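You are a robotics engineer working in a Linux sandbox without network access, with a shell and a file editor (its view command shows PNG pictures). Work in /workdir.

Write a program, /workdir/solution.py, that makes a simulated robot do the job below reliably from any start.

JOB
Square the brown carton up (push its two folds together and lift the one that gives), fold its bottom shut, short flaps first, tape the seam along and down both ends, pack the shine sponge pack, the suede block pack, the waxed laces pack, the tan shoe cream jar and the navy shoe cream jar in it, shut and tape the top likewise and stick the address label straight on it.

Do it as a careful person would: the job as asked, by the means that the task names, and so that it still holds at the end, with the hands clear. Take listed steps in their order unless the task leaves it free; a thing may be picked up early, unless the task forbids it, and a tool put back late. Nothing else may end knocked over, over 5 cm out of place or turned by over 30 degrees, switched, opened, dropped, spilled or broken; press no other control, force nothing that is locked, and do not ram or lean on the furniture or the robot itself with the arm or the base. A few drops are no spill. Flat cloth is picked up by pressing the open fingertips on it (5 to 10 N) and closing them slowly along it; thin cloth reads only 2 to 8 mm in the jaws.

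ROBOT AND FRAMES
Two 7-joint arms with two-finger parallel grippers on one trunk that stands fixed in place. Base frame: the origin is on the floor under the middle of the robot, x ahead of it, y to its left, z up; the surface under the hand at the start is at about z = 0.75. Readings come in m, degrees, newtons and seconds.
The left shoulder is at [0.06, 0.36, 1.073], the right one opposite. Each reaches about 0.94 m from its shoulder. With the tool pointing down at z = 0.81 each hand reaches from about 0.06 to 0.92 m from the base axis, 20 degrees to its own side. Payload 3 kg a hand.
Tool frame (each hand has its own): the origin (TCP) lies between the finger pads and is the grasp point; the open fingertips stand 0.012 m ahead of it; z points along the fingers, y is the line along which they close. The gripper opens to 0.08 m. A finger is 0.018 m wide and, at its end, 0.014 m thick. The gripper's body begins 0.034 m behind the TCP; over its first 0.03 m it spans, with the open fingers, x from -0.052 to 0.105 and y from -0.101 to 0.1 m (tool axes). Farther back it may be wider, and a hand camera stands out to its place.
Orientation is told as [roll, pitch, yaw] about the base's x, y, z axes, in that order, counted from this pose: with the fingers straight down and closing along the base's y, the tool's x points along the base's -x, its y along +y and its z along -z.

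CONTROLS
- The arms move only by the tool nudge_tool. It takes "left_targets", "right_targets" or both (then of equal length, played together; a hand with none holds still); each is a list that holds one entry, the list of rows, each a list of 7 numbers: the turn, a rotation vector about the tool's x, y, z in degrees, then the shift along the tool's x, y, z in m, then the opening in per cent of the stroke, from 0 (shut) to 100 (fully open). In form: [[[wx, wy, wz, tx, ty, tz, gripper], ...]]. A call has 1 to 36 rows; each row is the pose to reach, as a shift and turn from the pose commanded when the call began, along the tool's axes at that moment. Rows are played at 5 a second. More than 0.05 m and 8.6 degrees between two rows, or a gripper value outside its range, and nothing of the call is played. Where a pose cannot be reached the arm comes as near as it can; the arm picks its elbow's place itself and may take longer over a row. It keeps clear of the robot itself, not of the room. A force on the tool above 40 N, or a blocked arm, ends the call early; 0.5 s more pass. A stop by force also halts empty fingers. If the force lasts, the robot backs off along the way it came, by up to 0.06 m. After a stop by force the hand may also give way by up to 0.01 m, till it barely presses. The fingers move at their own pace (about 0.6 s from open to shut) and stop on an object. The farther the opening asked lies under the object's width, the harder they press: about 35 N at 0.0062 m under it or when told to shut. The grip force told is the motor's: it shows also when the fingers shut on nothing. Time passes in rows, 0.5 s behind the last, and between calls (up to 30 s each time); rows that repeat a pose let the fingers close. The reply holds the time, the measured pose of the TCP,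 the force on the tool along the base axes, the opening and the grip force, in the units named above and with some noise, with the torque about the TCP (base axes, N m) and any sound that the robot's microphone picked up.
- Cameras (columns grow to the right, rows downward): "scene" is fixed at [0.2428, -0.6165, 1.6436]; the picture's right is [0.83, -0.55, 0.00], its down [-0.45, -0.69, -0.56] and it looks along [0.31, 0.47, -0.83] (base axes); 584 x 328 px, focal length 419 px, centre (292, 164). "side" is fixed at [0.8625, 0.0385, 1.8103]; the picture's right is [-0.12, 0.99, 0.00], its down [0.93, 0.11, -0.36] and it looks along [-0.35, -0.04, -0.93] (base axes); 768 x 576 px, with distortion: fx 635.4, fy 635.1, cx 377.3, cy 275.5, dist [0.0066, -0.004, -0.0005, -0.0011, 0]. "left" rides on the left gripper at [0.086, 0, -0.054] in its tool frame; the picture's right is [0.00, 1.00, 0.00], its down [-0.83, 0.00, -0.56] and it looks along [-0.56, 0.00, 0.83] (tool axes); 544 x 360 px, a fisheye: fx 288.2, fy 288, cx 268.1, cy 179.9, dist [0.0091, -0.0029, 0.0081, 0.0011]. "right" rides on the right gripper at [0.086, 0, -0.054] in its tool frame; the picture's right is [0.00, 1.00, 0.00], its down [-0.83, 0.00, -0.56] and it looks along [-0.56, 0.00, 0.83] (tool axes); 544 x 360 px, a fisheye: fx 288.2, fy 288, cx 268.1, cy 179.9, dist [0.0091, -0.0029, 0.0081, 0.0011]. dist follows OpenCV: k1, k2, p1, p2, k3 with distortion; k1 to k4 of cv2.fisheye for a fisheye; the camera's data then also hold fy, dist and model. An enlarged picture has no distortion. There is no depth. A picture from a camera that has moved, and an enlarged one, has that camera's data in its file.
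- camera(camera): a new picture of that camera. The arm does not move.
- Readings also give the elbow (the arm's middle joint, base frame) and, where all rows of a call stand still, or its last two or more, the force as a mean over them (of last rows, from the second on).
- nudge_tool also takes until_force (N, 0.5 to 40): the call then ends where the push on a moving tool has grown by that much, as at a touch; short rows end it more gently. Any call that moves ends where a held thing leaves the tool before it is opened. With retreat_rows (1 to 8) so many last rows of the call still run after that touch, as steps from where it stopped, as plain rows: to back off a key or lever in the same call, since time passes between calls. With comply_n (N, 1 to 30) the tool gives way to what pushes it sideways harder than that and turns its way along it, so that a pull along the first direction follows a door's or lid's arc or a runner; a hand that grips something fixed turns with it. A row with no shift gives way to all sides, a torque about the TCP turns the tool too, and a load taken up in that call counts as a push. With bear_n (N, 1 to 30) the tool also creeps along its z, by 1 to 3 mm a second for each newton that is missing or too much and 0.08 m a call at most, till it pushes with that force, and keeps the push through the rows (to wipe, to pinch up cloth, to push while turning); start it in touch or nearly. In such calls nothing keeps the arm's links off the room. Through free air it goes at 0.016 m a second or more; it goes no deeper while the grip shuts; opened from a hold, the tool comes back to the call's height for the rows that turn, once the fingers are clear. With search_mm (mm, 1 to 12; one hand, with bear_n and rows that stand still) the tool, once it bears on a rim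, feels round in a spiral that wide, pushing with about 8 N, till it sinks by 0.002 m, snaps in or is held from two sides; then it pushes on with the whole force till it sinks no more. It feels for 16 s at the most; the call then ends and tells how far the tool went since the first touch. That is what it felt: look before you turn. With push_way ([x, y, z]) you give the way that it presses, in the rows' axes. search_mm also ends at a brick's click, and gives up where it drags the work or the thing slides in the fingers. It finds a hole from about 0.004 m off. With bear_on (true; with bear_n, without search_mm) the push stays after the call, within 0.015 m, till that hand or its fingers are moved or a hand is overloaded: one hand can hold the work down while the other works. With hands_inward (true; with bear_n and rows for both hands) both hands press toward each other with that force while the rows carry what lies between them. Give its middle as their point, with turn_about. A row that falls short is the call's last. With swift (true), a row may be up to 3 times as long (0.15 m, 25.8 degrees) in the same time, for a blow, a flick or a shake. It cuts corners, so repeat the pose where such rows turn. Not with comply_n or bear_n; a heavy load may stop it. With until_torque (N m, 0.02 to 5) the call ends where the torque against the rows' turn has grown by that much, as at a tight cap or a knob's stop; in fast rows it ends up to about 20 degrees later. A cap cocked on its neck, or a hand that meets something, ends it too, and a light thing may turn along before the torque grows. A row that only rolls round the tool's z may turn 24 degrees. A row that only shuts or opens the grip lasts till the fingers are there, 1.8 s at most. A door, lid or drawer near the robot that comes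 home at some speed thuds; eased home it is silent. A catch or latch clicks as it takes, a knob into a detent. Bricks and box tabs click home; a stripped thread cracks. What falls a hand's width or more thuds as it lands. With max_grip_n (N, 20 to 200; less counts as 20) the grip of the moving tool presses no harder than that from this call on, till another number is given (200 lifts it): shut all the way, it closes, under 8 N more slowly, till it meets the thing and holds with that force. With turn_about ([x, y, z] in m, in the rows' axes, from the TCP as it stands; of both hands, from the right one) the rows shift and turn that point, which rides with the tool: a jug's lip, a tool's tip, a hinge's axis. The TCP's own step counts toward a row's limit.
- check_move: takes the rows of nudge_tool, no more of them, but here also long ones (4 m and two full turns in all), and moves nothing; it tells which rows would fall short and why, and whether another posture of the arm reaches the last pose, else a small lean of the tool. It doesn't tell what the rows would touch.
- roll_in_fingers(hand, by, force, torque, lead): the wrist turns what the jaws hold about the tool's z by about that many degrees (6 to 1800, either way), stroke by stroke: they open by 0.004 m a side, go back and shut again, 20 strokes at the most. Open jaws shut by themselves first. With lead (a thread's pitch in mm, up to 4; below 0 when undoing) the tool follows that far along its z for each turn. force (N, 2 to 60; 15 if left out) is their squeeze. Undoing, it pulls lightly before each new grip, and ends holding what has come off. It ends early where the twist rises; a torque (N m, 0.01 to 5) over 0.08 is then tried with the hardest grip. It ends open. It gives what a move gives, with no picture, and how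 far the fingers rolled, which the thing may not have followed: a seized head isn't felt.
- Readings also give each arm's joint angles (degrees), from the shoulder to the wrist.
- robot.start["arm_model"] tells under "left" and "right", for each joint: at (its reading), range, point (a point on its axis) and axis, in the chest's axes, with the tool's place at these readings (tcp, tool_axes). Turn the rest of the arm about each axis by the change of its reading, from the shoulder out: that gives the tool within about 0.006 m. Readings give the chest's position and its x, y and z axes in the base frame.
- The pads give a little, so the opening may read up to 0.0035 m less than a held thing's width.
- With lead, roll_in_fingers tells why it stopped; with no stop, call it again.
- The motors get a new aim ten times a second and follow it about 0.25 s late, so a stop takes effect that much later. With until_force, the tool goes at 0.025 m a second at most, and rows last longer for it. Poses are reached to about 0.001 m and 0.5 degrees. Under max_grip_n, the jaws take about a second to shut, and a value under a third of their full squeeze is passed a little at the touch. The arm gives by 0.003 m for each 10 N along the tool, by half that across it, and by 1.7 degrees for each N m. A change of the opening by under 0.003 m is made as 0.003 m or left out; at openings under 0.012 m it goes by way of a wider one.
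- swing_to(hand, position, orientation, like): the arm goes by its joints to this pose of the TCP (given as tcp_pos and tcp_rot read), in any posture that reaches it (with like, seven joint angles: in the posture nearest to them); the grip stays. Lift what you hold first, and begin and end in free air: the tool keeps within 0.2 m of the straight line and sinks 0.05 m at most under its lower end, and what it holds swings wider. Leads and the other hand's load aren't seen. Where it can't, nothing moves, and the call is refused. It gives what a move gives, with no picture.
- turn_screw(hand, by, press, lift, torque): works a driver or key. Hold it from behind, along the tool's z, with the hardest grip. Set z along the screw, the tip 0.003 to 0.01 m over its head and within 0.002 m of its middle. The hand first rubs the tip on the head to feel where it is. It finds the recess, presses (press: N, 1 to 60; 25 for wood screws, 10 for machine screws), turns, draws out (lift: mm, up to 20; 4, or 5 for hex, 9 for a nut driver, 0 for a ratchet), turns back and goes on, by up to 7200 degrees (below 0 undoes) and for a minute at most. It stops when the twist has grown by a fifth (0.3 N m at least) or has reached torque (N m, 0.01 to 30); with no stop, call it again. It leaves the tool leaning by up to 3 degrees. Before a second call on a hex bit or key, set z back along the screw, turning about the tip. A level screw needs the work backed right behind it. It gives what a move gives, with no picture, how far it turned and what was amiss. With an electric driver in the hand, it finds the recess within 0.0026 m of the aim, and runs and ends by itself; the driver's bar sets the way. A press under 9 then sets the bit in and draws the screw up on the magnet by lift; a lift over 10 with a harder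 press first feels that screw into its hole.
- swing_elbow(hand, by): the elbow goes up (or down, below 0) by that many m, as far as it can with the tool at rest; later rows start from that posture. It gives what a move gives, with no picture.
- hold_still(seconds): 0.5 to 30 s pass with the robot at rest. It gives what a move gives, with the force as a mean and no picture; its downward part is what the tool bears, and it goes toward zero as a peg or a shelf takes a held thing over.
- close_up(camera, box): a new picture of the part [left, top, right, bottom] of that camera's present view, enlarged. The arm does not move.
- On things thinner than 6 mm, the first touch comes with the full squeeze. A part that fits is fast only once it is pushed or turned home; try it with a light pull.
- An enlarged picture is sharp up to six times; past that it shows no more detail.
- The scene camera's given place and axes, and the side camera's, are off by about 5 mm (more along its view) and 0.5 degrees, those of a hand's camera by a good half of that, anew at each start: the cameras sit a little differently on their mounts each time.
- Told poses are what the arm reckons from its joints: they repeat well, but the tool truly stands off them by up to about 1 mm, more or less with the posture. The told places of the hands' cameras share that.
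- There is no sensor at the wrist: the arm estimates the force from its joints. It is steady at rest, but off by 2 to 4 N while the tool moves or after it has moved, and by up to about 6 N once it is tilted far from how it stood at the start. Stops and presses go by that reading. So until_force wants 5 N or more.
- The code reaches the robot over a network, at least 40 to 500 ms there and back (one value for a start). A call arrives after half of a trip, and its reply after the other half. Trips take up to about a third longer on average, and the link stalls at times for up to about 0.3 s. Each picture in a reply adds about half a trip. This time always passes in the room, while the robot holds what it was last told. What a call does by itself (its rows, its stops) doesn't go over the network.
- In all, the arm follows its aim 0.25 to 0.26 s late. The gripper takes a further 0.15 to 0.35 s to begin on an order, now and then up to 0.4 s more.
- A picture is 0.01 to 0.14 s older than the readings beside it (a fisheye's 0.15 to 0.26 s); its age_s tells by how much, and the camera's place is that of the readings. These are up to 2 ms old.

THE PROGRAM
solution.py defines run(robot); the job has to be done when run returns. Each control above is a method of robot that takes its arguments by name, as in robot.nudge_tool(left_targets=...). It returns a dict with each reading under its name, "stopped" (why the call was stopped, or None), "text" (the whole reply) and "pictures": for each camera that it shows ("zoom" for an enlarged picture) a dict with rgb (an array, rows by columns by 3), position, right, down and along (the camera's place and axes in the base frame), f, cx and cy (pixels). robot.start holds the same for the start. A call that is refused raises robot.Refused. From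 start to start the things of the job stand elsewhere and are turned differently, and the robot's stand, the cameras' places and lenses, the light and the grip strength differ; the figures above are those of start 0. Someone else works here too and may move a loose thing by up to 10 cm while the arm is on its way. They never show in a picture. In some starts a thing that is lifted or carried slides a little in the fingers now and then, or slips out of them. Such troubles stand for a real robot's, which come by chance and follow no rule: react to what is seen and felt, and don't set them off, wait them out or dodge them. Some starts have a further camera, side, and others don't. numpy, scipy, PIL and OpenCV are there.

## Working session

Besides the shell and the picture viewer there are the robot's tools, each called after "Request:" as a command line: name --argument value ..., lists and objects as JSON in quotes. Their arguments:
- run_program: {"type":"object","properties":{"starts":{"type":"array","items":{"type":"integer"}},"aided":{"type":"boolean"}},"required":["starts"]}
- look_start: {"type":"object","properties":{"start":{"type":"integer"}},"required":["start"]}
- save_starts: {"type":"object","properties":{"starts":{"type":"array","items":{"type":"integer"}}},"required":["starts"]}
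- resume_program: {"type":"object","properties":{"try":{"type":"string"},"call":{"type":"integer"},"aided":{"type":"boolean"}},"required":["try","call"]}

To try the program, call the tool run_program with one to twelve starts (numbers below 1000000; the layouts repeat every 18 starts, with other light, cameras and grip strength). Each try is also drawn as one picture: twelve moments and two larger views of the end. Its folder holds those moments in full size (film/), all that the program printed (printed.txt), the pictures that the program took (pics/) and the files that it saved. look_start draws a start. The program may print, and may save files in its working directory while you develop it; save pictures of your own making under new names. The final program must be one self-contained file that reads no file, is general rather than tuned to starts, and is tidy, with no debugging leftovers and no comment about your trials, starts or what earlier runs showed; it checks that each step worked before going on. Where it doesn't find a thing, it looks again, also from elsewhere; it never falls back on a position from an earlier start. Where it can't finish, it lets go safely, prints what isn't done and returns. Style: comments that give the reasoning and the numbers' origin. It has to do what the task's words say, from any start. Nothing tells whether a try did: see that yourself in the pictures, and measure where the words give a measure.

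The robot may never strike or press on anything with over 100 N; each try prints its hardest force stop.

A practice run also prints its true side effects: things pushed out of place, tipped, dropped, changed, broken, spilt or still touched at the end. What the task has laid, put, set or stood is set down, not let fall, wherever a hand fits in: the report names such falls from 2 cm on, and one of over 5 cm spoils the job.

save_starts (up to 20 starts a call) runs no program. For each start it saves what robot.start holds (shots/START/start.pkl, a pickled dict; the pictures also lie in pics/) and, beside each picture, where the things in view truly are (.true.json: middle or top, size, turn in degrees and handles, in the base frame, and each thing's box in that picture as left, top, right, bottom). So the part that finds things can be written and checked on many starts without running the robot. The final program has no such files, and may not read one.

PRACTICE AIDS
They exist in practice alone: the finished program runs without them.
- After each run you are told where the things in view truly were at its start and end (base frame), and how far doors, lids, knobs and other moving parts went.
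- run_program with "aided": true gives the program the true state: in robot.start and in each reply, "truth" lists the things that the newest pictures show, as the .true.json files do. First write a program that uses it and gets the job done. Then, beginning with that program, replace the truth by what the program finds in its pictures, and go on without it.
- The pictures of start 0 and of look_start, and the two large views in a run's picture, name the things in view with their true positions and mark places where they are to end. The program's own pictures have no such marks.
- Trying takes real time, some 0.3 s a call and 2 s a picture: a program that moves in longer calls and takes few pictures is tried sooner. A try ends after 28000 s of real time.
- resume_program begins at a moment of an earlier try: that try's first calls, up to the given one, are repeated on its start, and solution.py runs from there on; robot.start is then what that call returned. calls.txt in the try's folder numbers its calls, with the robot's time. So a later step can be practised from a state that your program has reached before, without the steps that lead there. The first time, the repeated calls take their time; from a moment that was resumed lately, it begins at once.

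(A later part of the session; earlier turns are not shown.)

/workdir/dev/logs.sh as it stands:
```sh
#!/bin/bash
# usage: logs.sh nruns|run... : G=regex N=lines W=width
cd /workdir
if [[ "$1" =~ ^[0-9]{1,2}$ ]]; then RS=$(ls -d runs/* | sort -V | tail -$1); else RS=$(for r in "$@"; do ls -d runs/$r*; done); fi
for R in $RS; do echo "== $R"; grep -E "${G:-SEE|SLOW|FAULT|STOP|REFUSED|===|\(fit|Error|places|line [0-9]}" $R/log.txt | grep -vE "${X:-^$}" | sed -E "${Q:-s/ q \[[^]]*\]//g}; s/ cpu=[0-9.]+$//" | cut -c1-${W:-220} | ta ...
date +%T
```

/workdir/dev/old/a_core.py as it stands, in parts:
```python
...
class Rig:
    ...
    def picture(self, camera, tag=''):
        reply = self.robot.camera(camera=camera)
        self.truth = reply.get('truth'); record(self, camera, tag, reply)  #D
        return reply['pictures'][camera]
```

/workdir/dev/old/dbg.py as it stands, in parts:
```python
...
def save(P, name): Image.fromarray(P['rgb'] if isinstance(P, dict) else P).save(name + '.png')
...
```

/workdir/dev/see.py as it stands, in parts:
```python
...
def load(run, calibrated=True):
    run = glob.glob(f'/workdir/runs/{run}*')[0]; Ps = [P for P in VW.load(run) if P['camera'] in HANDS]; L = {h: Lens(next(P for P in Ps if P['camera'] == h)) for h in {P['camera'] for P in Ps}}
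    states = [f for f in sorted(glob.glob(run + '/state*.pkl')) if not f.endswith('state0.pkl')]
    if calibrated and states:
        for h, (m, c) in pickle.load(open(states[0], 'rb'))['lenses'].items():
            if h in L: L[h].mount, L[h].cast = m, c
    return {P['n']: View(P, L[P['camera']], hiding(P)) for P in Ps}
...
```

```bash
cd /workdir; for r in 110 114; do grep -nE "take_gun|lay_back|shift_gun|gun" runs/063_start$r/log.txt | sed -E 's/ cpu=[0-9.]+$//' | cut -c1-250 | head -34; done; ls runs/063_start110 runs/063_start110/film; cat dev/see.py
```

```text
36:[23] SEE fit survey_board:1386 tape gun (0.643,-0.267) -1.2 q=0.78  err -1.0,-1.2mm -0.2
160:[126] swing see_gun:1455 t=268.0   | l [0.55,0.421,1.13] [0,0,0] F [0,-2,0] T [0.2,0.2,0.1] w 0.08 q [-100,48,113,120,-44,85,27]
161:[127] swing see_gun:1456 t=269.8   | r [0.585,-0.267,0.983] [0,4,0] F [1,0,0] T [-0.0,-0.0,-0.1] w 0.08 q [-68,40,86,122,-43,67,40]
162:[128] pic right see_gun:1456 
163:[128] SEE find see_gun:1456 tape gun (0.642,-0.268) -1.2 q=0.76  err -2.0,-1.9mm -0.2
164:[128] SEE fit see_gun:1457 address label (0.657,-0.409) -1.5 q=0.71  err -2.6,-2.5mm -0.5
165:[129] swing shift_gun:1060 t=271.9   | r [0.684,-0.268,1.009] [0,0,-1] F [1,-1,0] T [-0.0,-0.0,-0.3] w 0.08 q [-52,46,76,101,-47,73,38]
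166:[130] nudge shift_gun:1061 t=273.2   | r [0.683,-0.269,0.889] [0,0,-1] F [1,-1,0] T [-0.0,-0.0,-0.2] w 0.0441 q [-48,53,66,105,-56,62,42]
168:[131] SEE confirm shift_gun:1062 tape gun (0.642,-0.268) -1.3 q=0.73  err -2.3,-2.1mm -0.3
169:[132] nudge shift_gun:1063 t=277.5   | r [0.684,-0.269,0.808] [0,0,-1] F [0,0,0] T [-0.1,-0.1,-0.1] w 0.0441 q [-43,59,58,104,-62,56,44]
170:[133] nudge shift_gun:1064 t=279.2   | r [0.684,-0.269,0.809] [0,0,-1] F [-2,-1,0] T [-0.1,-0.3,-0.2] w 0.0219 q [-43,59,58,104,-61,56,44]
171:[134] nudge shift_gun:1066 t=280.6   | r [0.685,-0.24,0.809] [0,0,-1] F [2,-2,1] T [-0.1,-0.1,-0.2] w 0.0219 q [-40,60,59,102,-62,57,46]
172:[135] nudge shift_gun:1067 t=283.1   | r [0.684,-0.241,1.009] [0,0,-1] F [0,-2,-1] T [0.2,-0.1,-0.1] w 0.0357 q [-49,46,76,100,-47,72,40]
173:[136] swing see_gun:1456 t=284.5   | r [0.584,-0.267,0.983] [0,4,0] F [1,-2,2] T [0.3,-0.1,-0.0] w 0.0357 q [-68,40,86,122,-43,67,40]
174:[137] pic right see_gun:1456 
175:[137] SEE find see_gun:1456 tape gun (0.642,-0.240) -0.9 q=0.76  err -2.1,-1.4mm 0.1
176:[137] SEE fit see_gun:1457 address label (0.658,-0.408) -1.8 q=0.70  err -2.4,-2.4mm -0.8
177:[138] swing take_gun:1076 t=289.7   | r [0.683,-0.24,0.991] [0,27,179] F [-1,-1,-2] T [-0.2,-0.3,0.0] w 0.0357 q [-63,69,92,119,-94,67,-118]
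178:[139] nudge take_gun:1077 t=291.3   | r [0.683,-0.24,0.861] [0,27,179] F [1,-1,0] T [0.1,-0.1,0.1] w 0.0357 q [-59,75,78,118,-108,60,-111]
180:[140] SEE confirm take_gun:1078 tape gun (0.645,-0.239) -1.0 q=0.70  err 1.0,0.4mm -0.0
181:[141] nudge take_gun:1079 t=295.1   | r [0.687,-0.239,0.791] [0,27,179] F [0,-1,-1] T [-0.0,-0.2,0.2] w 0.0357 q [-55,80,71,115,-116,56,-109]
182:[142] nudge take_gun:1080 t=297.2   | r [0.687,-0.239,0.791] [0,27,179] F [0,-2,0] T [0.1,0.2,0.2] w 0.0219 q [-55,79,71,115,-116,57,-109]
214:[172] nudge lay_back:1157 t=372.1   | r [0.687,-0.239,1.079] [0,27,179] F [0,-1,-5] T [-0.2,0.2,0.1] w 0.0219 q [-63,67,100,114,-87,74,-122]
215:[173] swing lay_back:1158 t=373.0   | r [0.687,-0.239,1.08] [0,27,179] F [2,-1,-5] T [-0.1,0.6,0.0] w 0.0219 q [-62,70,102,114,-89,77,-122]
216:[174] nudge lay_back:1159 t=375.1   | r [0.687,-0.239,0.831] [0,27,179] F [0,0,-5] T [-0.0,0.2,0.0] w 0.0219 q [-58,82,77,117,-114,62,-112]
217:[175] nudge lay_back:1160 t=377.4   | r [0.687,-0.239,0.792] [0,27,179] F [0,0,-4] T [-0.1,0.2,-0.1] w 0.0219 q [-56,81,71,115,-116,57,-109]
218:[176] nudge lay_back:1161 t=380.0   | r [0.687,-0.239,0.991] [0,27,179] F [0,-1,-3] T [0.0,-0.2,-0.0] w 0.0359 q [-62,70,92,118,-95,68,-118]
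435:[351] swing see_gun:1455 t=729.2   | l [0.55,0.42,1.13] [0,0,0] F [1,-1,0] T [0.1,0.3,0.2] w 0.08 q [-100,48,113,120,-44,86,27]
436:[352] swing see_gun:1456 t=731.0   | r [0.584,-0.24,0.983] [0,4,0] F [1,1,0] T [-0.1,0.1,0.0] w 0.08 q [-64,40,85,121,-43,67,42]
437:[353] pic right see_gun:1456 
438:[353] SEE find see_gun:1456 tape gun (0.644,-0.240) -1.1 q=0.75  err -1.4,-1.9mm -0.1
439:[353] SEE fit see_gun:1457 address label (0.658,-0.409) -1.8 q=0.69  err -2.3,-2.6mm -0.8
440:[354] swing take_gun:1076 t=736.2   | r [0.685,-0.241,0.991] [0,27,179] F [0,-1,-2] T [0.0,-0.1,-0.1] w 0.08 q [-63,69,91,119,-95,67,-118]
441:[355] nudge take_gun:1077 t=737.8   | r [0.686,-0.241,0.861] [0,27,179] F [0,-2,0] T [0.1,-0.0,0.0] w 0.0355 q [-59,75,78,118,-108,60,-111]
36:[23] SEE fit survey_board:1386 tape gun (0.593,-0.322) -1.0 q=0.78  err 1.0,-0.8mm 0.0
160:[126] swing see_gun:1455 t=296.8   | l [0.55,0.419,1.13] [0,0,0] F [1,0,1] T [0.0,0.4,0.0] w 0.0799 q [-100,48,113,120,-43,85,27]
161:[127] swing see_gun:1456 t=298.8   | r [0.535,-0.322,0.983] [0,4,0] F [0,0,0] T [-0.0,0.1,0.2] w 0.0799 q [-87,41,97,133,-45,66,37]
162:[128] pic right see_gun:1456 
163:[128] SEE find see_gun:1456 tape gun (0.592,-0.322) -0.8 q=0.76  err 0.4,-1.0mm 0.2
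164:[128] SEE fit see_gun:1457 address label (0.609,-0.463) -0.8 q=0.71  err -0.6,-2.4mm 0.2
165:[129] swing shift_gun:1060 t=301.4   | r [0.635,-0.323,1.01] [0,0,-1] F [0,-1,-1] T [-0.0,-0.1,0.2] w 0.0799 q [-69,44,86,114,-48,70,36]
166:[130] nudge shift_gun:1061 t=302.9   | r [0.635,-0.323,0.89] [0,0,-1] F [-1,-2,0] T [0.1,-0.0,0.3] w 0.0439 q [-62,50,72,117,-58,59,40]
168:[131] SEE confirm shift_gun:1062 tape gun (0.593,-0.323) -1.1 q=0.70  err 1.2,-1.7mm -0.1
169:[132] nudge shift_gun:1063 t=307.6   | r [0.635,-0.323,0.809] [0,0,-1] F [-1,-1,2] T [0.1,-0.1,0.1] w 0.0439 q [-56,56,62,116,-66,54,44]
170:[133] nudge shift_gun:1064 t=309.5   | r [0.634,-0.323,0.809] [0,0,-1] F [-2,-2,5] T [0.1,0.2,0.1] w 0.0218 q [-56,56,62,116,-65,54,44]
171:[134] nudge shift_gun:1066 t=311.1   | r [0.635,-0.296,0.809] [0,0,-1] F [-4,-4,4] T [0.1,-0.2,-0.0] w 0.0218 q [-53,56,62,115,-65,54,46]
172:[135] nudge shift_gun:1067 t=313.8   | r [0.635,-0.296,1.009] [0,0,-1] F [0,-1,-1] T [-0.0,0.1,0.1] w 0.036 q [-66,44,85,114,-48,70,38]
173:[136] swing see_gun:1456 t=315.4   | r [0.534,-0.322,0.982] [0,4,0] F [-1,1,1] T [-0.1,-0.1,0.1] w 0.036 q [-87,42,97,133,-45,66,37]
174:[137] pic right see_gun:1456 
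175:[137] SEE find see_gun:1456 tape gun (0.592,-0.296) -1.2 q=0.76  err -0.1,-1.1mm -0.2
176:[137] SEE fit see_gun:1457 address label (0.610,-0.463) -1.2 q=0.71  err -0.2,-2.2mm -0.2
177:[138] swing take_gun:1076 t=321.0   | r [0.634,-0.297,0.991] [0,27,179] F [-3,-1,0] T [0.0,-0.0,0.4] w 0.036 q [-77,69,95,130,-95,66,-119]
178:[139] nudge take_gun:1077 t=322.8   | r [0.634,-0.297,0.861] [0,27,179] F [-1,-2,0] T [-0.1,0.1,0.3] w 0.036 q [-72,74,79,130,-111,59,-112]
180:[140] SEE confirm take_gun:1078 tape gun (0.592,-0.296) -0.7 q=0.66  err -0.4,-1.1mm 0.3
181:[141] nudge take_gun:1079 t=327.1   | r [0.634,-0.297,0.791] [0,27,179] F [-2,-1,1] T [-0.1,-0.0,0.2] w 0.036 q [-69,78,71,127,-120,56,-110]
182:[142] nudge take_gun:1080 t=329.2   | r [0.634,-0.297,0.791] [0,27,179] F [-2,0,1] T [-0.1,0.1,0.2] w 0.0221 q [-69,78,71,127,-119,56,-110]
214:[172] nudge lay_back:1157 t=411.2   | r [0.633,-0.297,1.08] [0,27,179] F [-1,0,-4] T [-0.3,0.3,0.4] w 0.0218 q [-77,70,106,126,-86,75,-124]
215:[173] nudge lay_back:1159 t=413.4   | r [0.633,-0.296,0.831] [0,27,179] F [-1,-1,-1] T [-0.1,0.6,0.4] w 0.0221 q [-72,80,77,129,-116,60,-113]
216:[174] nudge lay_back:1160 t=415.9   | r [0.633,-0.296,0.793] [0,28,179] F [-4,-1,1] T [-0.2,-0.1,0.4] w 0.0221 q [-70,82,72,127,-122,58,-111]
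217:[175] nudge lay_back:1161 t=419.0   | r [0.634,-0.296,0.991] [0,27,179] F [-1,-1,0] T [0.0,-0.0,0.4] w 0.036 q [-77,73,96,130,-96,69,-120]
435:[350] swing see_gun:1455 t=798.7   | l [0.55,0.42,1.13] [0,0,0] F [1,2,2] T [-0.1,0.3,0.1] w 0.0799 q [-100,48,113,120,-43,85,27]
436:[351] swing see_gun:1456 t=800.6   | r [0.534,-0.296,0.983] [0,4,0] F [0,1,1] T [-0.2,-0.1,0.2] w 0.0799 q [-84,41,97,132,-44,66,40]
437:[352] pic right see_gun:1456 
438:[352] SEE find see_gun:1456 tape gun (0.593,-0.297) -0.8 q=0.76  err 0.7,-0.8mm 0.2
439:[352] SEE fit see_gun:1457 address label (0.610,-0.463) -1.2 q=0.70  err -0.3,-2.5mm -0.2
440:[353] swing take_gun:1076 t=806.3   | r [0.635,-0.298,0.992] [0,27,179] F [-3,0,0] T [-0.1,-0.1,0.3] w 0.0799 q [-77,70,95,130,-94,66,-120]
441:[354] nudge take_gun:1077 t=808.0   | r [0.635,-0.297,0.861] [0,27,179] F [-2,0,0] T [-0.1,-0.0,0.3] w 0.0363 q [-72,74,79,130,-110,59,-113]
443:[355] SEE confirm take_gun:1078 tape gun (0.592,-0.297) -0.4 q=0.63  err 0.4,-0.6mm 0.6
runs/063_start110:
calls.txt
film
film.png
log.txt
pics
printed.txt
solution.py
state0.pkl
state1.pkl
state2.pkl
state3.pkl
state4.pkl
state5.pkl
state6.pkl
state7.pkl
state8.pkl
state9.pkl
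views.json

runs/063_start110/film:
00_0s.png
01_38s.png
02_62s.png
03_98s.png
04_142s.png
05_203s.png
06_256s.png
07_365s.png
08_508s.png
09_664s.png
10_738s.png
11_861s.png
"""Offline harness for the perception (runs made with dev/tail.py)."""
import sys, os, pickle, time, glob; sys.path.insert(0, '/workdir/dev')
import views as VW
for f in ('a_core', 'b_see', 'c_moves', 'd_job'): exec(compile(open(f'/workdir/src/{f}.py').read(), f, 'exec'))
def hiding(P):
    S = P.get('state'); h = P['camera']; out = []
    if not S:
        A = np.column_stack([P['right'], P['down'], P['along']]); C = np.column_stack([Y, V(-cosd(34), 0, -sind(34)), V(-sind(34), 0, cosd(34))]); R = A @ C.T
        return hand_solids(P['position'] - R @ V(0.086, 0, -0.054), R, 0.08)[:3]
    for k in HANDS:
        s = hand_solids(V(*S[k + '_tcp_pos']), Rotation.from_euler('xyz', S[k + '_tcp_rot'], degrees=True).as_matrix() @ DOWN, S[k + '_grip_width'])
        out += s[:3] if k == h else s
    return out
def tool(P, k=None):
    S = P['state']; k = k or P['camera']
    return V(*S[k + '_tcp_pos']), Rotation.from_euler('xyz', S[k + '_tcp_rot'], degrees=True).as_matrix() @ DOWN
def load(run, calibrated=True):
    run = glob.glob(f'/workdir/runs/{run}*')[0]; Ps = [P for P in VW.load(run) if P['camera'] in HANDS]; L = {h: Lens(next(P for P in Ps if P['camera'] == h)) for h in {P['camera'] for P in Ps}}
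    states = [f for f in sorted(glob.glob(run + '/state*.pkl')) if not f.endswith('state0.pkl')]
    if calibrated and states:
        for h, (m, c) in pickle.load(open(states[0], 'rb'))['lenses'].items():
            if h in L: L[h].mount, L[h].cast = m, c
    return {P['n']: View(P, L[P['camera']], hiding(P)) for P in Ps}
def drawn(view, solids, votes=None, crop=True):
    im = np.dstack([view.lens.flatten(view.picture['rgb'][..., k]) for k in range(3)]).clip(0, 255)
    if votes is not None:
        v = votes[0] / (view.lens.weight + 1e-6); im = im * 0.6 + np.dstack([np.clip(-v, 0, 1) * 25, np.clip(v, 0, 1) * 110, (votes[1] == 0) * 70])
    im = np.ascontiguousarray(im.clip(0, 255).astype(np.uint8)); m = view.cover(solids)
    cv2.drawContours(im, cv2.findContours(m, cv2.RETR_LIST, cv2.CHAIN_APPROX_NONE)[0], -1, (255, 0, 255), 1)
    if crop and m.any():
        x, y, w, h = cv2.boundingRect(m); r = int(max(w, h) * 0.62) + 8; im = cv2.getRectSubPix(im, (2 * r, 2 * r), (x + w / 2, y + h / 2))
    return im
def true_box(T):
    th = ([t['now'] if 'back' not in n else 180 - t['now'] for n, t in T.items() if n.endswith('wall')] + [90])[0]
    F = V(*T['brown carton']['centre']); yaw = wrap(T['brown carton']['yaw'] + 65, 180) + 25; w, u = box_axes(yaw); s = 1 if F[2] > 0.85 else -1
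    return at(F + s * HALF_W * (w * sind(th) - u * cosd(th)), 0), yaw, th, s
def pmap(f, items):
    from multiprocessing import Pool
    cv2.setNumThreads(1)
    with Pool(2) as p: return p.map(f, items, chunksize=1)
```

```bash
cd /workdir; for r in 110 114; do G='.' dev/logs.sh 063_start$r | true; grep -E "^\[(35[5-9]|36[0-9]|37[0-2])\]" runs/063_start$r/log.txt | cut -c1-330; done; cat runs/063_start110/printed.txt; ls runs/063_start110/pics | tail -30
```

```text
[355] nudge take_gun:1077 t=737.8   | r [0.686,-0.241,0.861] [0,27,179] F [0,-2,0] T [0.1,-0.0,0.0] w 0.0355 q [-59,75,78,118,-108,60,-111]
[356] pic right confirm:753 
[356] SEE confirm take_gun:1078 tape gun (0.646,-0.238) -0.9 q=0.71  err 0.9,0.1mm 0.1 cpu=0.0
[357] nudge take_gun:1079 t=741.3 STOP stopped in row 7 (right hand): the force on the tool changed by as much as was asked; the commanded   | r [0.687,-0.24,0.812] [-1,27,178] F [2,-2,-1] T [0.2,-0.1,0.1] w 0.0355 q [-56,78,72,116,-113,56,-109]
[357] FAULT take_gun:1079 the fingers met something on their way 
[358] nudge let_go:1321 t=743.0   | l [0.55,0.42,1.13] [0,0,0] F [-1,0,0] T [0.0,0.1,0.1] w 0.08 q [-100,48,113,120,-44,85,27] | r [0.687,-0.24,0.813] [0,27,179] F [2,-1,0] T [0.3,0.1,-0.0] w 0.0557 q [-56,77,72,116,-113,56,-109]
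[359] nudge let_go:1323 t=746.6   | r [0.663,-0.236,1.081] [0,27,179] F [0,0,-1] T [-0.1,-0.1,-0.0] w 0.0557 q [-66,64,102,119,-85,72,-120]
[360] swing tape_seam:1480 t=750.2   | r [0.493,-0.153,1.194] [0,-2,52] F [1,1,-1] T [-0.2,-0.1,0.0] w 0.0557 q [-77,40,121,116,-33,86,1]
[361] swing tape_seam:1480 t=752.5   | l [0.494,0.136,1.194] [0,-2,-52] F [-1,-1,-1] T [-0.0,-0.1,0.1] w 0.08 q [-73,40,120,114,-34,86,3]
[362] pic left tape_seam:1480 
[363] pic right tape_seam:1480 
[363] SEE find tape_seam:1480 carton/U (0.603,-0.004) 49.1 91.8 49.1 49.2 89.8 90.4 q=0.70  err 0.5,-2.4mm -0.9 2.5 leftt=88,backt=50,frontt=49,rightt=89 cpu=0.5
[364] swing tape_seam:1480 t=756.6   | r [0.721,-0.165,0.982] [0,-14,114] F [0,0,-1] T [-0.1,0.1,-0.0] w 0.0557 q [-33,51,64,86,-32,70,-82]
[365] pic right tape_seam:1480 
[366] swing see_gun:1455 t=758.6   | l [0.55,0.422,1.13] [0,0,0] F [0,-2,0] T [0.2,0.1,-0.1] w 0.08 q [-100,48,112,119,-43,86,27]
[367] swing see_gun:1456 t=762.3   | r [0.586,-0.24,0.983] [0,4,0] F [2,-1,0] T [0.1,-0.1,-0.2] w 0.0557 q [-64,40,85,121,-43,67,42]
[368] pic right see_gun:1456 
[368] SEE find see_gun:1456 tape gun (0.643,-0.240) -1.1 q=0.75  err -2.1,-1.8mm -0.1 cpu=0.2
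[368] SEE fit see_gun:1457 address label (0.657,-0.408) -1.6 q=0.69  err -2.6,-2.3mm -0.6 cpu=0.1
[369] swing take_gun:1076 t=767.6   | r [0.684,-0.241,0.991] [0,27,179] F [0,-1,0] T [0.0,-0.3,0.0] w 0.0557 q [-63,69,91,119,-94,67,-118]
[370] nudge take_gun:1077 t=769.1   | r [0.684,-0.241,0.86] [0,27,179] F [0,-1,-2] T [0.2,-0.2,0.1] w 0.0355 q [-59,75,78,118,-108,60,-111]
[371] pic right confirm:753 
[371] SEE confirm take_gun:1078 tape gun (0.646,-0.238) -0.8 q=0.70  err 1.0,-0.1mm 0.2 cpu=0.0
[372] nudge take_gun:1079 t=772.7 STOP stopped in row 7 (right hand): the force on the tool changed by as much as was asked; the commanded   | r [0.688,-0.24,0.81] [0,27,179] F [-1,-1,-1] T [0.1,-0.2,0.0] w 0.0355 q [-56,78,72,116,-113,57,-109]
[372] FAULT take_gun:1079 the fingers met something on their way 
[355] pic right confirm:753 
[355] SEE confirm take_gun:1078 tape gun (0.592,-0.297) -0.4 q=0.63  err 0.4,-0.6mm 0.6 cpu=0.0
[356] nudge take_gun:1079 t=811.6 STOP stopped in row 7 (right hand): the force on the tool changed by as much as was asked; the commanded   | r [0.635,-0.297,0.818] [-1,27,179] F [-2,0,0] T [-0.2,0.1,0.3] w 0.0363 q [-70,77,74,128,-116,56,-112]
[356] FAULT take_gun:1079 the fingers met something on their way 
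[357] nudge let_go:1321 t=813.8   | l [0.55,0.42,1.13] [0,0,0] F [1,0,0] T [0.1,0.2,-0.0] w 0.0799 q [-100,48,113,119,-43,85,27] | r [0.635,-0.298,0.818] [0,27,179] F [-2,-1,0] T [-0.0,0.1,0.3] w 0.0561 q [-70,76,74,128,-115,56,-111]
[358] nudge let_go:1323 t=817.4   | r [0.611,-0.295,1.08] [0,27,180] F [-2,0,-1] T [-0.1,-0.1,0.2] w 0.0561 q [-82,66,108,130,-83,71,-124]
[359] swing tape_seam:1480 t=821.2   | r [0.463,-0.199,1.194] [0,-2,52] F [0,0,-1] T [0.0,-0.0,0.2] w 0.0561 q [-91,43,131,124,-31,86,-3]
[360] swing tape_seam:1480 t=823.9   | l [0.463,0.09,1.194] [0,-2,-52] F [1,1,-1] T [-0.2,0.3,0.1] w 0.0799 q [-67,40,120,115,-34,86,10]
[361] pic left tape_seam:1480 
[362] pic right tape_seam:1480 
[362] SEE find tape_seam:1480 carton/U (0.575,-0.054) 50.3 91.5 51.2 48.3 90.4 88.8 q=0.70  err 2.1,-3.1mm 0.3 2.5 leftt=88,backt=51,frontt=49,rightt=90 cpu=0.5
[363] swing tape_seam:1480 t=828.6   | r [0.697,-0.212,0.983] [0,-14,115] F [-1,1,0] T [-0.1,-0.1,0.3] w 0.0561 q [-42,48,67,95,-32,68,-85]
[364] pic right tape_seam:1480 
[365] swing see_gun:1455 t=832.0   | l [0.551,0.419,1.131] [0,0,0] F [2,0,0] T [-0.0,0.5,0.0] w 0.0799 q [-99,49,113,119,-44,86,27]
[366] swing see_gun:1456 t=836.0   | r [0.535,-0.297,0.983] [0,4,0] F [0,1,0] T [-0.1,0.0,0.2] w 0.0561 q [-83,41,96,132,-44,66,40]
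[367] pic right see_gun:1456 
[367] SEE find see_gun:1456 tape gun (0.592,-0.297) -0.7 q=0.75  err 0.0,-0.6mm 0.3 cpu=0.2
[367] SEE fit see_gun:1457 address label (0.610,-0.463) -1.4 q=0.70  err -0.4,-2.4mm -0.4 cpu=0.1
[368] swing take_gun:1076 t=841.8   | r [0.634,-0.297,0.991] [0,27,180] F [-3,0,-2] T [-0.1,-0.2,0.3] w 0.0561 q [-77,70,95,130,-94,66,-120]
[369] nudge take_gun:1077 t=843.5   | r [0.633,-0.298,0.861] [0,27,179] F [-1,-1,1] T [-0.1,0.1,0.3] w 0.0363 q [-73,74,79,130,-111,58,-113]
[370] pic right confirm:753 
[370] SEE confirm take_gun:1078 tape gun (0.592,-0.297) -0.6 q=0.64  err 0.2,-0.9mm 0.4 cpu=0.0
[371] nudge take_gun:1079 t=847.3 STOP stopped in row 7 (right hand): the force on the tool changed by as much as was asked; the commanded   | r [0.634,-0.298,0.815] [-1,27,179] F [-2,-1,0] T [-0.1,-0.0,0.3] w 0.0363 q [-70,77,73,128,-116,55,-112]
[371] FAULT take_gun:1079 the fingers met something on their way 
[372] nudge let_go:1321 t=850.0   | l [0.55,0.42,1.131] [0,0,0] F [2,-1,1] T [0.0,0.4,0.0] w 0.0799 q [-99,49,113,119,-44,86,27] | r [0.634,-0.298,0.816] [0,27,179] F [-2,0,0] T [-0.1,-0.1,0.2] w 0.0561 q [-70,76,73,128,-116,56,-111]
Stopped, as the fingers met something on their way. Not done: tape its top, stick the label on.
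419_right.json
419_right.png
422_right.json
422_right.png
429_left.json
429_left.png
430_right.json
430_right.png
432_right.json
432_right.png
435_right.json
435_right.png
438_right.json
438_right.png
444_left.json
444_left.png
445_right.json
445_right.png
448_right.json
448_right.png
451_right.json
451_right.png
454_right.json
454_right.png
460_left.json
460_left.png
461_right.json
461_right.png
463_right.json
463_right.png
```

```bash
cd /workdir; for r in 110 114; do grep -E "places|SEE find.*carton" runs/063_start$r/log.txt | cut -c1-200 | sed -n '1,22p' | grep -E "places|/D|/U" | cut -c1-130; done; python3 - <<'E'
exec(open('/workdir/dev/see.py').read())
from PIL import Image
ims=[]
for r,ns in (('063_start110',(140,356)),('063_start114',(140,355))):
    L=load(r)
    for n in ns: ims.append(L[n].picture['rgb'])
im=np.vstack([np.hstack(ims[:2]),np.hstack(ims[2:])])
Image.fromarray(im).save('/workdir/tmp/a.png')
E
```

```text
   places {'flat_place': [0.598, 0.099, 0.0], 'lane': [0.611, 0.03, 0.0], 'work_place': [0.611, 0.001, 0.0], 'fill_place': [0.611,
[78] SEE find stand_carton:1433 carton/D (0.599,0.020) -0.5 57.2 3.3 -1.352 2.7 -0.020 q=0.72  err -3.2,-0.4mm -0.5 -0.1 leftb=0,f
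[95] SEE find square_carton:1444 carton/D (0.610,0.001) 50.0 90.6 2.9 -0.127 0.277 2.1 q=0.69  err -2.3,-2.2mm 0.0 1.1 leftb=0,fro
[111] SEE find shut:1449 carton/D (0.611,-0.001) 49.8 90.7 2.3 -0.475 87.1 88.7 q=0.68  err -2.5,-2.2mm -0.2 1.2 leftb=88,frontb=-
[124] SEE find shut:1451 carton/D (0.610,-0.001) 50.2 91.0 44.6 50.2 89.9 87.1 q=0.71  err -0.7,-0.6mm 0.2 1.3 leftb=88,frontb=46,
[180] SEE find tape_seam:1480 carton/D (0.611,0.005) 50.6 90.2 91.9 87.7 88.9 90.9 q=0.66  err -0.7,-1.8mm -0.4 1.0 leftb=90,front
[195] SEE find act:1492 carton/D (0.610,0.042) 0.7 89.2 91.8 87.5 89.2 90.8 q=0.70  err -2.5,-3.1mm -0.3 0.0 leftb=90,frontb=90,ba
[211] SEE find turn_carton:1497 carton/U (0.604,0.041) 0.2 90.0 5.3 -2.5 2.6 1.9 q=0.73  err -4.4,-3.8mm 0.2 0.8 leftt=1,backt=1,f
[227] SEE find pack_goods:1503 carton/U (0.609,0.038) -0.5 90.5 -46.4 -0.166 1.137 1.095 q=0.73  err -0.3,-3.8mm -0.5 1.2 leftt=1,
[307] SEE find pack_goods:1514 carton/U (0.609,0.038) -0.8 90.2 -46.7 0.043 2.9 1.6 q=0.73  err 0.5,-3.9mm -0.8 0.9 leftt=1,backt=
[321] SEE find square_carton:1444 carton/U (0.613,0.000) 50.0 91.1 -49.1 1.244 0.878 0.424 q=0.69  err 2.6,-2.8mm -0.0 1.8 leftt=0
[336] SEE find shut:1449 carton/U (0.614,0.000) 49.8 91.4 -49.1 1.295 87.3 87.8 q=0.69  err 2.5,-2.0mm -0.2 2.1 leftt=88,backt=-47
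[349] SEE find shut:1451 carton/U (0.606,-0.009) 50.0 91.6 51.1 49.9 88.1 88.9 q=0.70  err 1.7,-3.3mm -0.0 2.3 leftt=88,backt=50,f
[363] SEE find tape_seam:1480 carton/U (0.603,-0.004) 49.1 91.8 49.1 49.2 89.8 90.4 q=0.70  err 0.5,-2.4mm -0.9 2.5 leftt=88,backt
[378] SEE find tape_seam:1480 carton/U (0.602,-0.004) 48.5 91.9 50.0 49.4 90.1 89.6 q=0.70  err 0.8,-3.8mm -0.5 2.6 leftt=88,backt
[393] SEE find tape_seam:1480 carton/U (0.601,-0.002) 48.6 92.0 49.9 49.7 90.2 88.4 q=0.70  err 0.9,-3.1mm -0.4 2.7 leftt=88,backt
[408] SEE find tape_seam:1480 carton/U (0.600,0.000) 48.0 91.9 49.8 49.8 89.8 90.6 q=0.70  err 0.8,-3.0mm -1.0 2.6 leftt=88,backt=
   places {'flat_place': [0.551, 0.06, 0.0], 'lane': [0.58, -0.008, 0.0], 'work_place': [0.58, -0.045, 0.0], 'fill_place': [0.58, 
[78] SEE find stand_carton:1433 carton/D (0.568,-0.021) -0.1 57.0 5.0 -1.6 4.7 0.357 q=0.70  err -1.9,-0.3mm -0.1 0.9 leftb=0,fron
[95] SEE find square_carton:1444 carton/D (0.580,-0.046) 50.2 90.3 3.5 -0.463 0.626 0.631 q=0.69  err -1.4,-2.2mm 0.2 0.6 leftb=-0
[111] SEE find shut:1449 carton/D (0.580,-0.047) 50.4 90.1 3.2 -0.657 89.5 86.6 q=0.68  err -1.3,-3.1mm 0.4 0.5 leftb=88,frontb=0,
[124] SEE find shut:1451 carton/D (0.578,-0.048) 51.4 89.1 51.8 48.1 88.8 88.7 q=0.70  err -0.1,-0.9mm 0.4 0.2 leftb=88,frontb=47,
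[179] SEE find tape_seam:1480 carton/D (0.579,-0.046) 50.9 89.8 91.7 85.6 90.2 90.2 q=0.66  err -1.3,-0.6mm -0.1 0.9 leftb=90,fron
[194] SEE find act:1492 carton/D (0.580,0.010) 1.0 88.6 92.0 86.0 89.9 89.5 q=0.71  err -0.6,-1.4mm 0.0 -0.3 leftb=90,frontb=90,ba
[210] SEE find turn_carton:1497 carton/U (0.578,0.008) 0.4 90.8 6.6 -1.7 4.1 0.964 q=0.73  err -2.9,-5.4mm 0.4 1.9 leftt=1,backt=1
[226] SEE find pack_goods:1503 carton/U (0.583,0.006) -0.7 90.3 -46.5 -0.051 3.0 0.468 q=0.73  err 0.4,-5.3mm 0.3 1.3 leftt=1,back
[306] SEE find pack_goods:1514 carton/U (0.584,0.007) -0.7 90.3 -46.6 -0.118 2.2 1.231 q=0.74  err 0.5,-4.5mm 0.3 1.3 leftt=1,back
[320] SEE find square_carton:1444 carton/U (0.582,-0.046) 49.6 91.2 -49.0 1.322 1.006 -0.791 q=0.68  err 3.1,-3.1mm -0.4 2.2 leftt
[335] SEE find shut:1449 carton/U (0.583,-0.046) 49.6 91.0 -49.5 1.246 87.4 87.4 q=0.68  err 4.2,-3.3mm 0.6 2.0 leftt=88,backt=-48
[348] SEE find shut:1451 carton/U (0.575,-0.055) 50.2 91.6 51.8 48.4 89.1 88.2 q=0.69  err 2.5,-2.9mm 0.2 2.6 leftt=88,backt=51,fr
[362] SEE find tape_seam:1480 carton/U (0.575,-0.054) 50.3 91.5 51.2 48.3 90.4 88.8 q=0.70  err 2.1,-3.1mm 0.3 2.5 leftt=88,backt=
[377] SEE find tape_seam:1480 carton/U (0.575,-0.054) 50.4 91.6 51.8 47.7 90.3 91.0 q=0.70  err 1.1,-2.2mm -0.6 2.6 leftt=88,backt
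[392] SEE find tape_seam:1480 carton/U (0.575,-0.053) 50.5 91.7 51.2 48.1 90.6 90.2 q=0.69  err 1.4,-2.5mm -0.5 2.7 leftt=88,backt
[407] SEE find tape_seam:1480 carton/U (0.575,-0.052) 50.6 91.6 51.2 47.6 90.0 90.8 q=0.70  err 2.0,-2.8mm -0.4 2.6 leftt=88,backt
```

View /workdir/tmp/a.png

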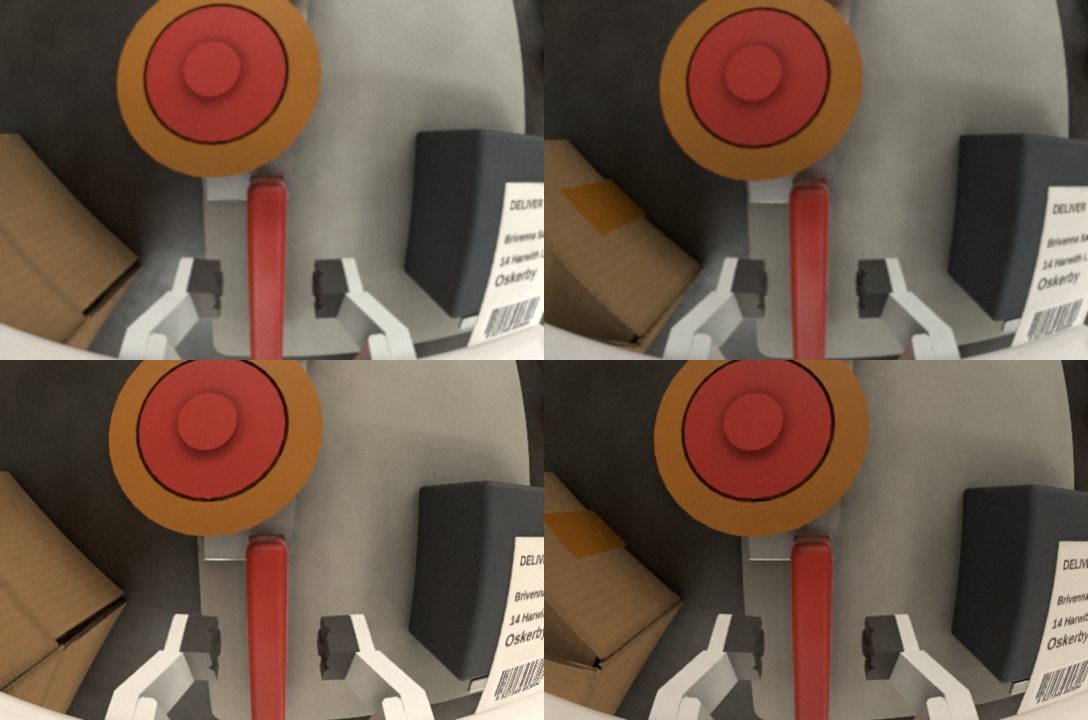

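```bash
cd /workdir; f(){ awk -v a=$2 -v b=$3 '{n=substr($1,2)+0} n>=a&&n<=b' runs/$1/log.txt | sed -E 's/ q \[[^]]*\]//g; s/ cpu=[0-9.]+$//' | cut -c1-250; }; echo 105; f 063_start105 228 281; echo 113; f 063_start113 272 296; echo 106;  f 063_start106 226 240
```

```text
105
[228] swing act:1522 t=492.3   | r [0.55,-0.42,1.13] [0,0,0] F [1,0,0] T [-0.1,0.0,0.0] w 0.0403
[229] swing act:1523 t=494.2   | l [0.606,0.245,0.978] [0,4,0] F [1,0,1] T [-0.1,0.1,0.1] w 0.08
[230] pic left act:1523 
[230] SEE find act:1523 shine sponge pack (0.663,0.245) -92.7 q=0.73  err -0.8,-0.3mm 0.3
[231] swing pack:1201 t=497.3   | l [0.663,0.24,1.02] [0,0,87] F [0,1,0] T [-0.2,0.1,0.0] w 0.08
[232] nudge pack:1202 t=499.0   | l [0.663,0.239,0.851] [0,0,87] F [1,0,0] T [-0.2,0.3,0.1] w 0.072
[233] pic left confirm:753 
[233] SEE confirm pack:1203 shine sponge pack (0.664,0.245) -92.7 q=0.68  err -0.2,0.2mm 0.3
[234] nudge pack:1205 t=502.5   | l [0.664,0.24,0.79] [0,0,87] F [1,0,2] T [-0.1,0.3,0.1] w 0.072
[235] nudge pack:1206 t=505.4   | l [0.664,0.24,0.791] [0,0,87] F [1,0,1] T [-0.1,0.3,0.1] w 0.0467
[236] nudge pack:1213 t=506.8   | l [0.664,0.24,0.84] [0,0,87] F [0,0,-2] T [0.1,0.2,-0.0] w 0.0467
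[237] nudge pack:1214 t=508.8 STOP stopped in row 6 (left hand): the held thing left the tool; the commanded pose is now the measured o heard: thud | l [0.662,0.233,1.019] [0,0,85] F [2,0,0] T [0.1,0.5,0.1] w 0.027
[237] FAULT pack:1214 a thing slipped out of the jaws 
[238] nudge let_go:1321 t=510.7   | l [0.662,0.233,1.019] [0,0,85] F [0,0,1] T [0.1,0.3,0.1] w 0.047 | r [0.55,-0.42,1.13] [0,0,0] F [3,-1,-1] T [-0.1,0.2,0.1] w 0.0602
[239] nudge let_go:1323 t=512.1   | l [0.662,0.233,1.08] [0,0,85] F [1,-1,-1] T [0.0,0.2,-0.1] w 0.047
[240] swing pack_next:1532 t=515.8   | l [0.469,0.099,1.195] [0,-2,-52] F [2,0,-2] T [0.1,0.2,-0.0] w 0.047
[241] swing pack_next:1532 t=517.3   | r [0.468,-0.189,1.194] [0,-2,52] F [2,-1,-2] T [0.0,0.4,0.1] w 0.0602
[242] pic left pack_next:1532 
[243] pic right pack_next:1532 
[243] SEE find pack_next:1532 carton/U (0.580,-0.046) -0.4 90.5 -45.4 0.223 2.1 1.6 q=0.74  err -0.5,-3.5mm -0.4 1.4 leftt=1,backt=-47,frontt=1,rightt=-0
[244] swing act:1522 t=520.8   | r [0.551,-0.419,1.131] [0,0,0] F [2,-1,0] T [0.0,0.2,0.2] w 0.0602
[245] swing act:1523 t=522.8   | l [0.605,0.244,0.978] [0,4,0] F [0,0,0] T [-0.2,-0.0,0.1] w 0.047
[246] pic left act:1523 
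[246] SEE find act:1523 shine sponge pack (0.664,0.243) -93.0 q=0.73  err -0.4,0.0mm 0.0
[247] swing pack:1201 t=525.8   | l [0.663,0.238,1.02] [0,0,87] F [0,2,-1] T [-0.1,0.1,0.0] w 0.047
[248] nudge pack:1202 t=527.5   | l [0.663,0.238,0.85] [0,0,87] F [1,1,0] T [-0.2,0.2,0.0] w 0.072
[249] pic left confirm:753 
[249] SEE confirm pack:1203 shine sponge pack (0.664,0.243) -92.5 q=0.67  err -0.3,0.1mm 0.5
[250] nudge pack:1205 t=531.0   | l [0.664,0.238,0.791] [0,0,88] F [2,-1,2] T [0.0,0.3,0.1] w 0.072
[251] nudge pack:1206 t=534.0   | l [0.663,0.238,0.791] [0,0,88] F [2,0,2] T [0.0,0.2,0.1] w 0.0467
[252] nudge pack:1213 t=535.3   | l [0.664,0.238,0.841] [0,0,88] F [0,1,0] T [-0.0,0.2,-0.0] w 0.0467
[253] nudge pack:1214 t=539.5   | l [0.601,-0.046,1.02] [0,0,0] F [2,0,0] T [-0.0,0.4,0.0] w 0.0467
[254] pic left confirm:753 
[254] SEE confirm pack:1217 carton/U (0.583,-0.046) -0.3 90.5 -45.4 0.223 2.1 1.6 q=0.55  err 1.9,-3.5mm -0.3 1.4 leftt=1,backt=-47,frontt=1,rightt=-0
[255] nudge pack:1218 t=542.5   | l [0.602,-0.047,0.836] [0,0,0] F [1,1,0] T [0.0,0.4,0.1] w 0.0467
[256] nudge pack:1226 t=546.1   | l [0.608,-0.047,0.789] [0,0,0] F [-2,3,5] T [-0.2,-0.1,0.2] w 0.0467
[257] nudge pack:1227 t=549.5   | l [0.608,-0.047,0.835] [0,0,0] F [1,0,1] T [-0.1,0.2,-0.2] w 0.0597
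[258] nudge pack:1228 t=551.2   | l [0.608,-0.046,1.02] [0,0,0] F [1,0,0] T [-0.1,0.2,0.0] w 0.0798
[259] pic left act:1529 
[259] SEE fit act:1529 shine sponge pack (0.614,-0.047) -0.3 q=0.66  err 0.9,0.2mm -0.3
[260] swing act:1523 t=555.1   | l [0.601,0.349,0.968] [0,4,0] F [1,0,0] T [-0.0,0.2,0.1] w 0.0798
[261] pic left act:1523 
[261] SEE find act:1523 suede block pack (0.658,0.350) 3.4 q=0.71  err -0.3,-0.2mm 0.4
[262] swing pack:1201 t=556.9   | l [0.652,0.349,1.021] [0,0,3] F [-1,-1,0] T [0.2,-0.0,-0.0] w 0.0798
[263] nudge pack:1202 t=558.7   | l [0.653,0.349,0.841] [0,0,3] F [1,2,0] T [-0.3,0.1,0.1] w 0.0638
[264] pic left confirm:753 
[264] SEE confirm pack:1203 suede block pack (0.658,0.350) 3.0 q=0.72  err 0.3,-0.2mm -0.0
[265] nudge pack:1205 t=562.2   | l [0.654,0.349,0.781] [0,0,3] F [2,1,2] T [-0.2,0.3,0.1] w 0.0638
[266] nudge pack:1206 t=565.2   | l [0.653,0.349,0.781] [0,0,3] F [1,0,2] T [-0.1,0.2,0.0] w 0.0395
[267] nudge pack:1213 t=566.5   | l [0.654,0.349,0.831] [0,0,3] F [2,-1,-1] T [-0.0,0.2,-0.1] w 0.0395
[268] nudge pack:1214 t=570.1 STOP stopped in row 13 (left hand): the held thing left the tool; the commanded pose is now the measured  heard: thud | l [0.613,0.039,1.02] [0,0,1] F [1,-1,1] T [0.1,0.4,0.0] w 0.0248
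[268] FAULT pack:1214 a thing slipped out of the jaws 
[269] nudge let_go:1321 t=572.6   | l [0.613,0.039,1.02] [0,0,0] F [2,-2,0] T [0.2,0.5,0.1] w 0.0447 | r [0.55,-0.419,1.13] [0,0,0] F [1,-1,-2] T [0.1,0.1,0.0] w 0.08
[270] nudge let_go:1323 t=574.1   | l [0.613,0.039,1.08] [0,0,1] F [1,1,0] T [-0.1,0.2,0.1] w 0.0447
[271] swing pack_next:1532 t=576.1   | l [0.468,0.098,1.194] [0,-2,-52] F [0,-2,-1] T [0.4,0.2,-0.1] w 0.0447
[272] swing pack_next:1532 t=577.7   | r [0.468,-0.19,1.194] [0,-2,52] F [2,-1,-1] T [0.2,0.0,0.1] w 0.08
[273] pic left pack_next:1532 
[274] pic right pack_next:1532 
[274] SEE find pack_next:1532 carton/U (0.583,-0.049) -1.8 90.5 -45.8 0.654 2.5 1.7 q=0.73  err 0.1,-4.7mm 0.2 1.4 leftt=1,backt=-47,frontt=1,rightt=-0
[275] swing act:1522 t=580.7   | r [0.55,-0.42,1.13] [0,0,0] F [1,-1,-1] T [0.1,0.2,0.0] w 0.08
[276] swing act:1523 t=582.7   | l [0.6,0.35,0.967] [0,4,0] F [2,0,1] T [0.0,0.2,0.1] w 0.0447
[277] pic left act:1523 
[277]   (fit suede block pack (0.819,0.460) 10.6 q=0.28  err 181.8,352.3mm 8.6)
[278] swing act:1523 t=585.7   | l [0.672,0.35,1.095] [0,29,0] F [-1,-1,2] T [-0.1,-0.1,0.0] w 0.0447
[279] pic left act:1523 
[279] SEE find act:1523 suede block pack (0.631,0.115) 1.8 q=0.48  err -6.0,7.2mm -0.2
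[280] swing pack:1201 t=588.5   | l [0.626,0.115,1.02] [0,0,2] F [1,0,2] T [0.1,0.3,-0.0] w 0.0447
[281] nudge pack:1202 t=590.1 STOP stopped in row 5 (left hand): the force on the tool passed its limit at 40 N (the readings are from   | l [0.627,0.113,0.899] [-2,0,2] F [0,0,2] T [0.0,0.2,-0.0] w 0.0638
[281] FAULT pack:1202 a move did not get through (stopped in row 5 (left hand): the force on the tool passed its limit at 40 N (the readings are from after the stop); the commanded pose is now the measured one) 
113
[272] pic left act:1529 
[272] SEE fit act:1529 waxed laces pack (0.617,0.043) -1.1 q=0.64  err 1.8,-0.9mm -0.1
[273] swing act:1523 t=592.0   | l [0.379,0.446,0.981] [0,4,0] F [0,-1,0] T [0.2,0.1,0.2] w 0.0801
[274] pic left act:1523 
[274] SEE find act:1523 tan shoe cream jar (0.437,0.448) -3.7 q=0.69  err 0.6,-0.8mm 89.3
[275] swing pack:1201 t=595.6   | l [0.437,0.451,1.02] [0,-7,-90] F [-2,-1,-1] T [-0.0,-0.0,0.2] w 0.0801
[276] nudge pack:1202 t=597.2   | l [0.437,0.451,0.861] [0,-7,-90] F [-2,0,0] T [0.1,-0.0,0.1] w 0.073
[277] pic left confirm:753 
[277] SEE confirm pack:1203 tan shoe cream jar (0.436,0.449) -3.7 q=0.47  err -0.1,-0.3mm 89.3
[278] nudge pack:1205 t=600.8   | l [0.436,0.451,0.801] [0,-7,-90] F [-2,-1,1] T [0.1,-0.0,0.3] w 0.073
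[279] nudge pack:1206 t=605.4   | l [0.436,0.452,0.801] [0,-7,-90] F [-2,-1,0] T [0.1,-0.1,0.2] w 0.0
[279] FAULT pack:1207 the tan shoe cream jar is not in the jaws 
[280] nudge let_go:1321 t=607.9   | l [0.436,0.452,0.801] [0,-7,-90] F [-2,-1,0] T [0.1,-0.0,0.3] w 0.02 | r [0.55,-0.42,1.13] [0,0,0] F [0,0,0] T [-0.2,-0.0,-0.2] w 0.0601
[281] nudge let_go:1323 t=611.5   | l [0.436,0.457,1.08] [0,-7,-90] F [-2,0,-1] T [0.2,-0.1,0.2] w 0.02
[282] swing pack_next:1532 t=614.0   | l [0.471,0.189,1.194] [0,-2,-52] F [-1,0,0] T [-0.0,-0.1,0.1] w 0.02
[283] swing pack_next:1532 t=616.5   | r [0.472,-0.099,1.194] [0,-2,52] F [1,0,1] T [-0.0,-0.1,-0.1] w 0.0601
[284] pic left pack_next:1532 
[285] pic right pack_next:1532 
[285] SEE find pack_next:1532 carton/U (0.585,0.045) -1.2 91.2 -47.3 -1.187 1.263 0.032 q=0.74  err 1.5,-5.6mm -0.2 2.5 leftt=0,backt=-48,frontt=1,rightt=-0
[286] swing act:1522 t=619.7   | r [0.55,-0.422,1.13] [0,0,0] F [1,0,0] T [-0.1,0.1,0.2] w 0.0601
[287] swing act:1523 t=622.0   | l [0.378,0.448,0.981] [0,4,0] F [-2,-1,0] T [0.0,-0.0,0.4] w 0.02
[288] pic left act:1523 
[288] SEE find act:1523 tan shoe cream jar (0.484,0.412) -3.7 q=0.64  err 0.5,-0.9mm -86.7
[289] swing pack:1201 t=625.5   | l [0.484,0.414,1.02] [0,-7,-90] F [-2,-1,0] T [0.1,0.1,0.2] w 0.02
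[290] nudge pack:1202 t=627.1   | l [0.484,0.414,0.861] [0,-7,-90] F [-1,-1,1] T [0.2,0.1,0.1] w 0.0726
[291] pic left confirm:753 
[291] SEE confirm pack:1203 tan shoe cream jar (0.484,0.413) -3.7 q=0.46  err 1.0,0.1mm -86.7
[292] nudge pack:1205 t=630.6   | l [0.484,0.415,0.8] [0,-7,-90] F [-2,-1,0] T [0.2,-0.1,0.2] w 0.0726
[293] nudge pack:1206 t=633.6   | l [0.484,0.415,0.8] [0,-7,-90] F [-2,-1,0] T [0.2,-0.1,0.2] w 0.0482
[294] nudge pack:1213 t=635.0   | l [0.483,0.416,0.851] [0,-7,-90] F [-2,0,-2] T [0.0,-0.1,0.2] w 0.0482
[295] nudge pack:1214 t=639.4   | l [0.535,0.046,1.019] [0,-7,179] F [-2,0,-1] T [-0.0,-0.1,0.2] w 0.0482
[296] pic left confirm:753 
[296] SEE confirm pack:1217 carton/U (0.584,0.045) -1.1 91.2 -47.3 -1.187 1.263 0.032 q=0.60  err 0.7,-5.4mm -0.1 2.5 leftt=0,backt=-48,frontt=1,rightt=-0
106
[226] pic right pack_goods:1503 
[226] SEE find pack_goods:1503 carton/U (0.668,-0.113) -0.6 90.9 -46.2 0.309 2.0 0.335 q=0.73  err 0.7,-6.7mm 0.4 2.4 leftt=-0,frontt=1,backt=-47,rightt=0
[227] swing act:1522 t=515.9   | r [0.55,-0.42,1.13] [0,0,0] F [1,0,1] T [0.1,0.1,0.2] w 0.0403
[228] swing act:1523 t=517.7   | l [0.704,0.186,0.978] [0,4,0] F [0,1,1] T [0.0,0.0,-0.0] w 0.0799
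[229] pic left act:1523 
[229] SEE find act:1523 shine sponge pack (0.763,0.185) -88.3 q=0.73  err 0.6,-0.6mm 0.7
[230] swing pack:1201 t=521.1   | l [0.762,0.18,1.02] [0,0,92] F [0,1,1] T [0.1,0.1,0.1] w 0.0799
[231] nudge pack:1202 t=523.0   | l [0.762,0.18,0.851] [0,0,92] F [0,0,0] T [0.4,0.0,0.1] w 0.072
[232] pic left confirm:753 
[232] FAULT confirm:757 the shine sponge pack has moved shine sponge pack (0.735,0.198) -88.3 q=0.69  err 1.0,0.4mm 0.7
[233] nudge pack_next:1532 t=526.8   | l [0.763,0.18,1.08] [0,0,92] F [0,1,-1] T [-0.0,-0.1,0.1] w 0.072
[234] swing pack_next:1532 t=530.3   | l [0.555,0.031,1.194] [0,-2,-52] F [0,0,0] T [0.4,0.0,-0.0] w 0.072
[235] swing pack_next:1532 t=532.4   | r [0.555,-0.257,1.194] [0,-2,52] F [2,0,0] T [0.2,0.3,0.2] w 0.0403
[236] pic left pack_next:1532 
[237] pic right pack_next:1532 
[237] SEE find pack_next:1532 carton/U (0.667,-0.113) -0.4 91.1 -46.1 0.926 1.6 0.345 q=0.73  err 0.4,-6.4mm 0.6 2.6 leftt=-0,frontt=1,backt=-47,rightt=0
[238] swing act:1522 t=536.0   | r [0.55,-0.42,1.13] [0,0,0] F [3,1,0] T [0.1,0.4,0.1] w 0.0403
[239] swing act:1523 t=537.8   | l [0.705,0.185,0.977] [0,4,0] F [0,0,1] T [0.3,-0.1,-0.0] w 0.072
[240] pic left act:1523 
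[240] SEE find act:1523 shine sponge pack (0.735,0.197) -89.5 q=0.73  err 1.0,-0.5mm -0.5
```

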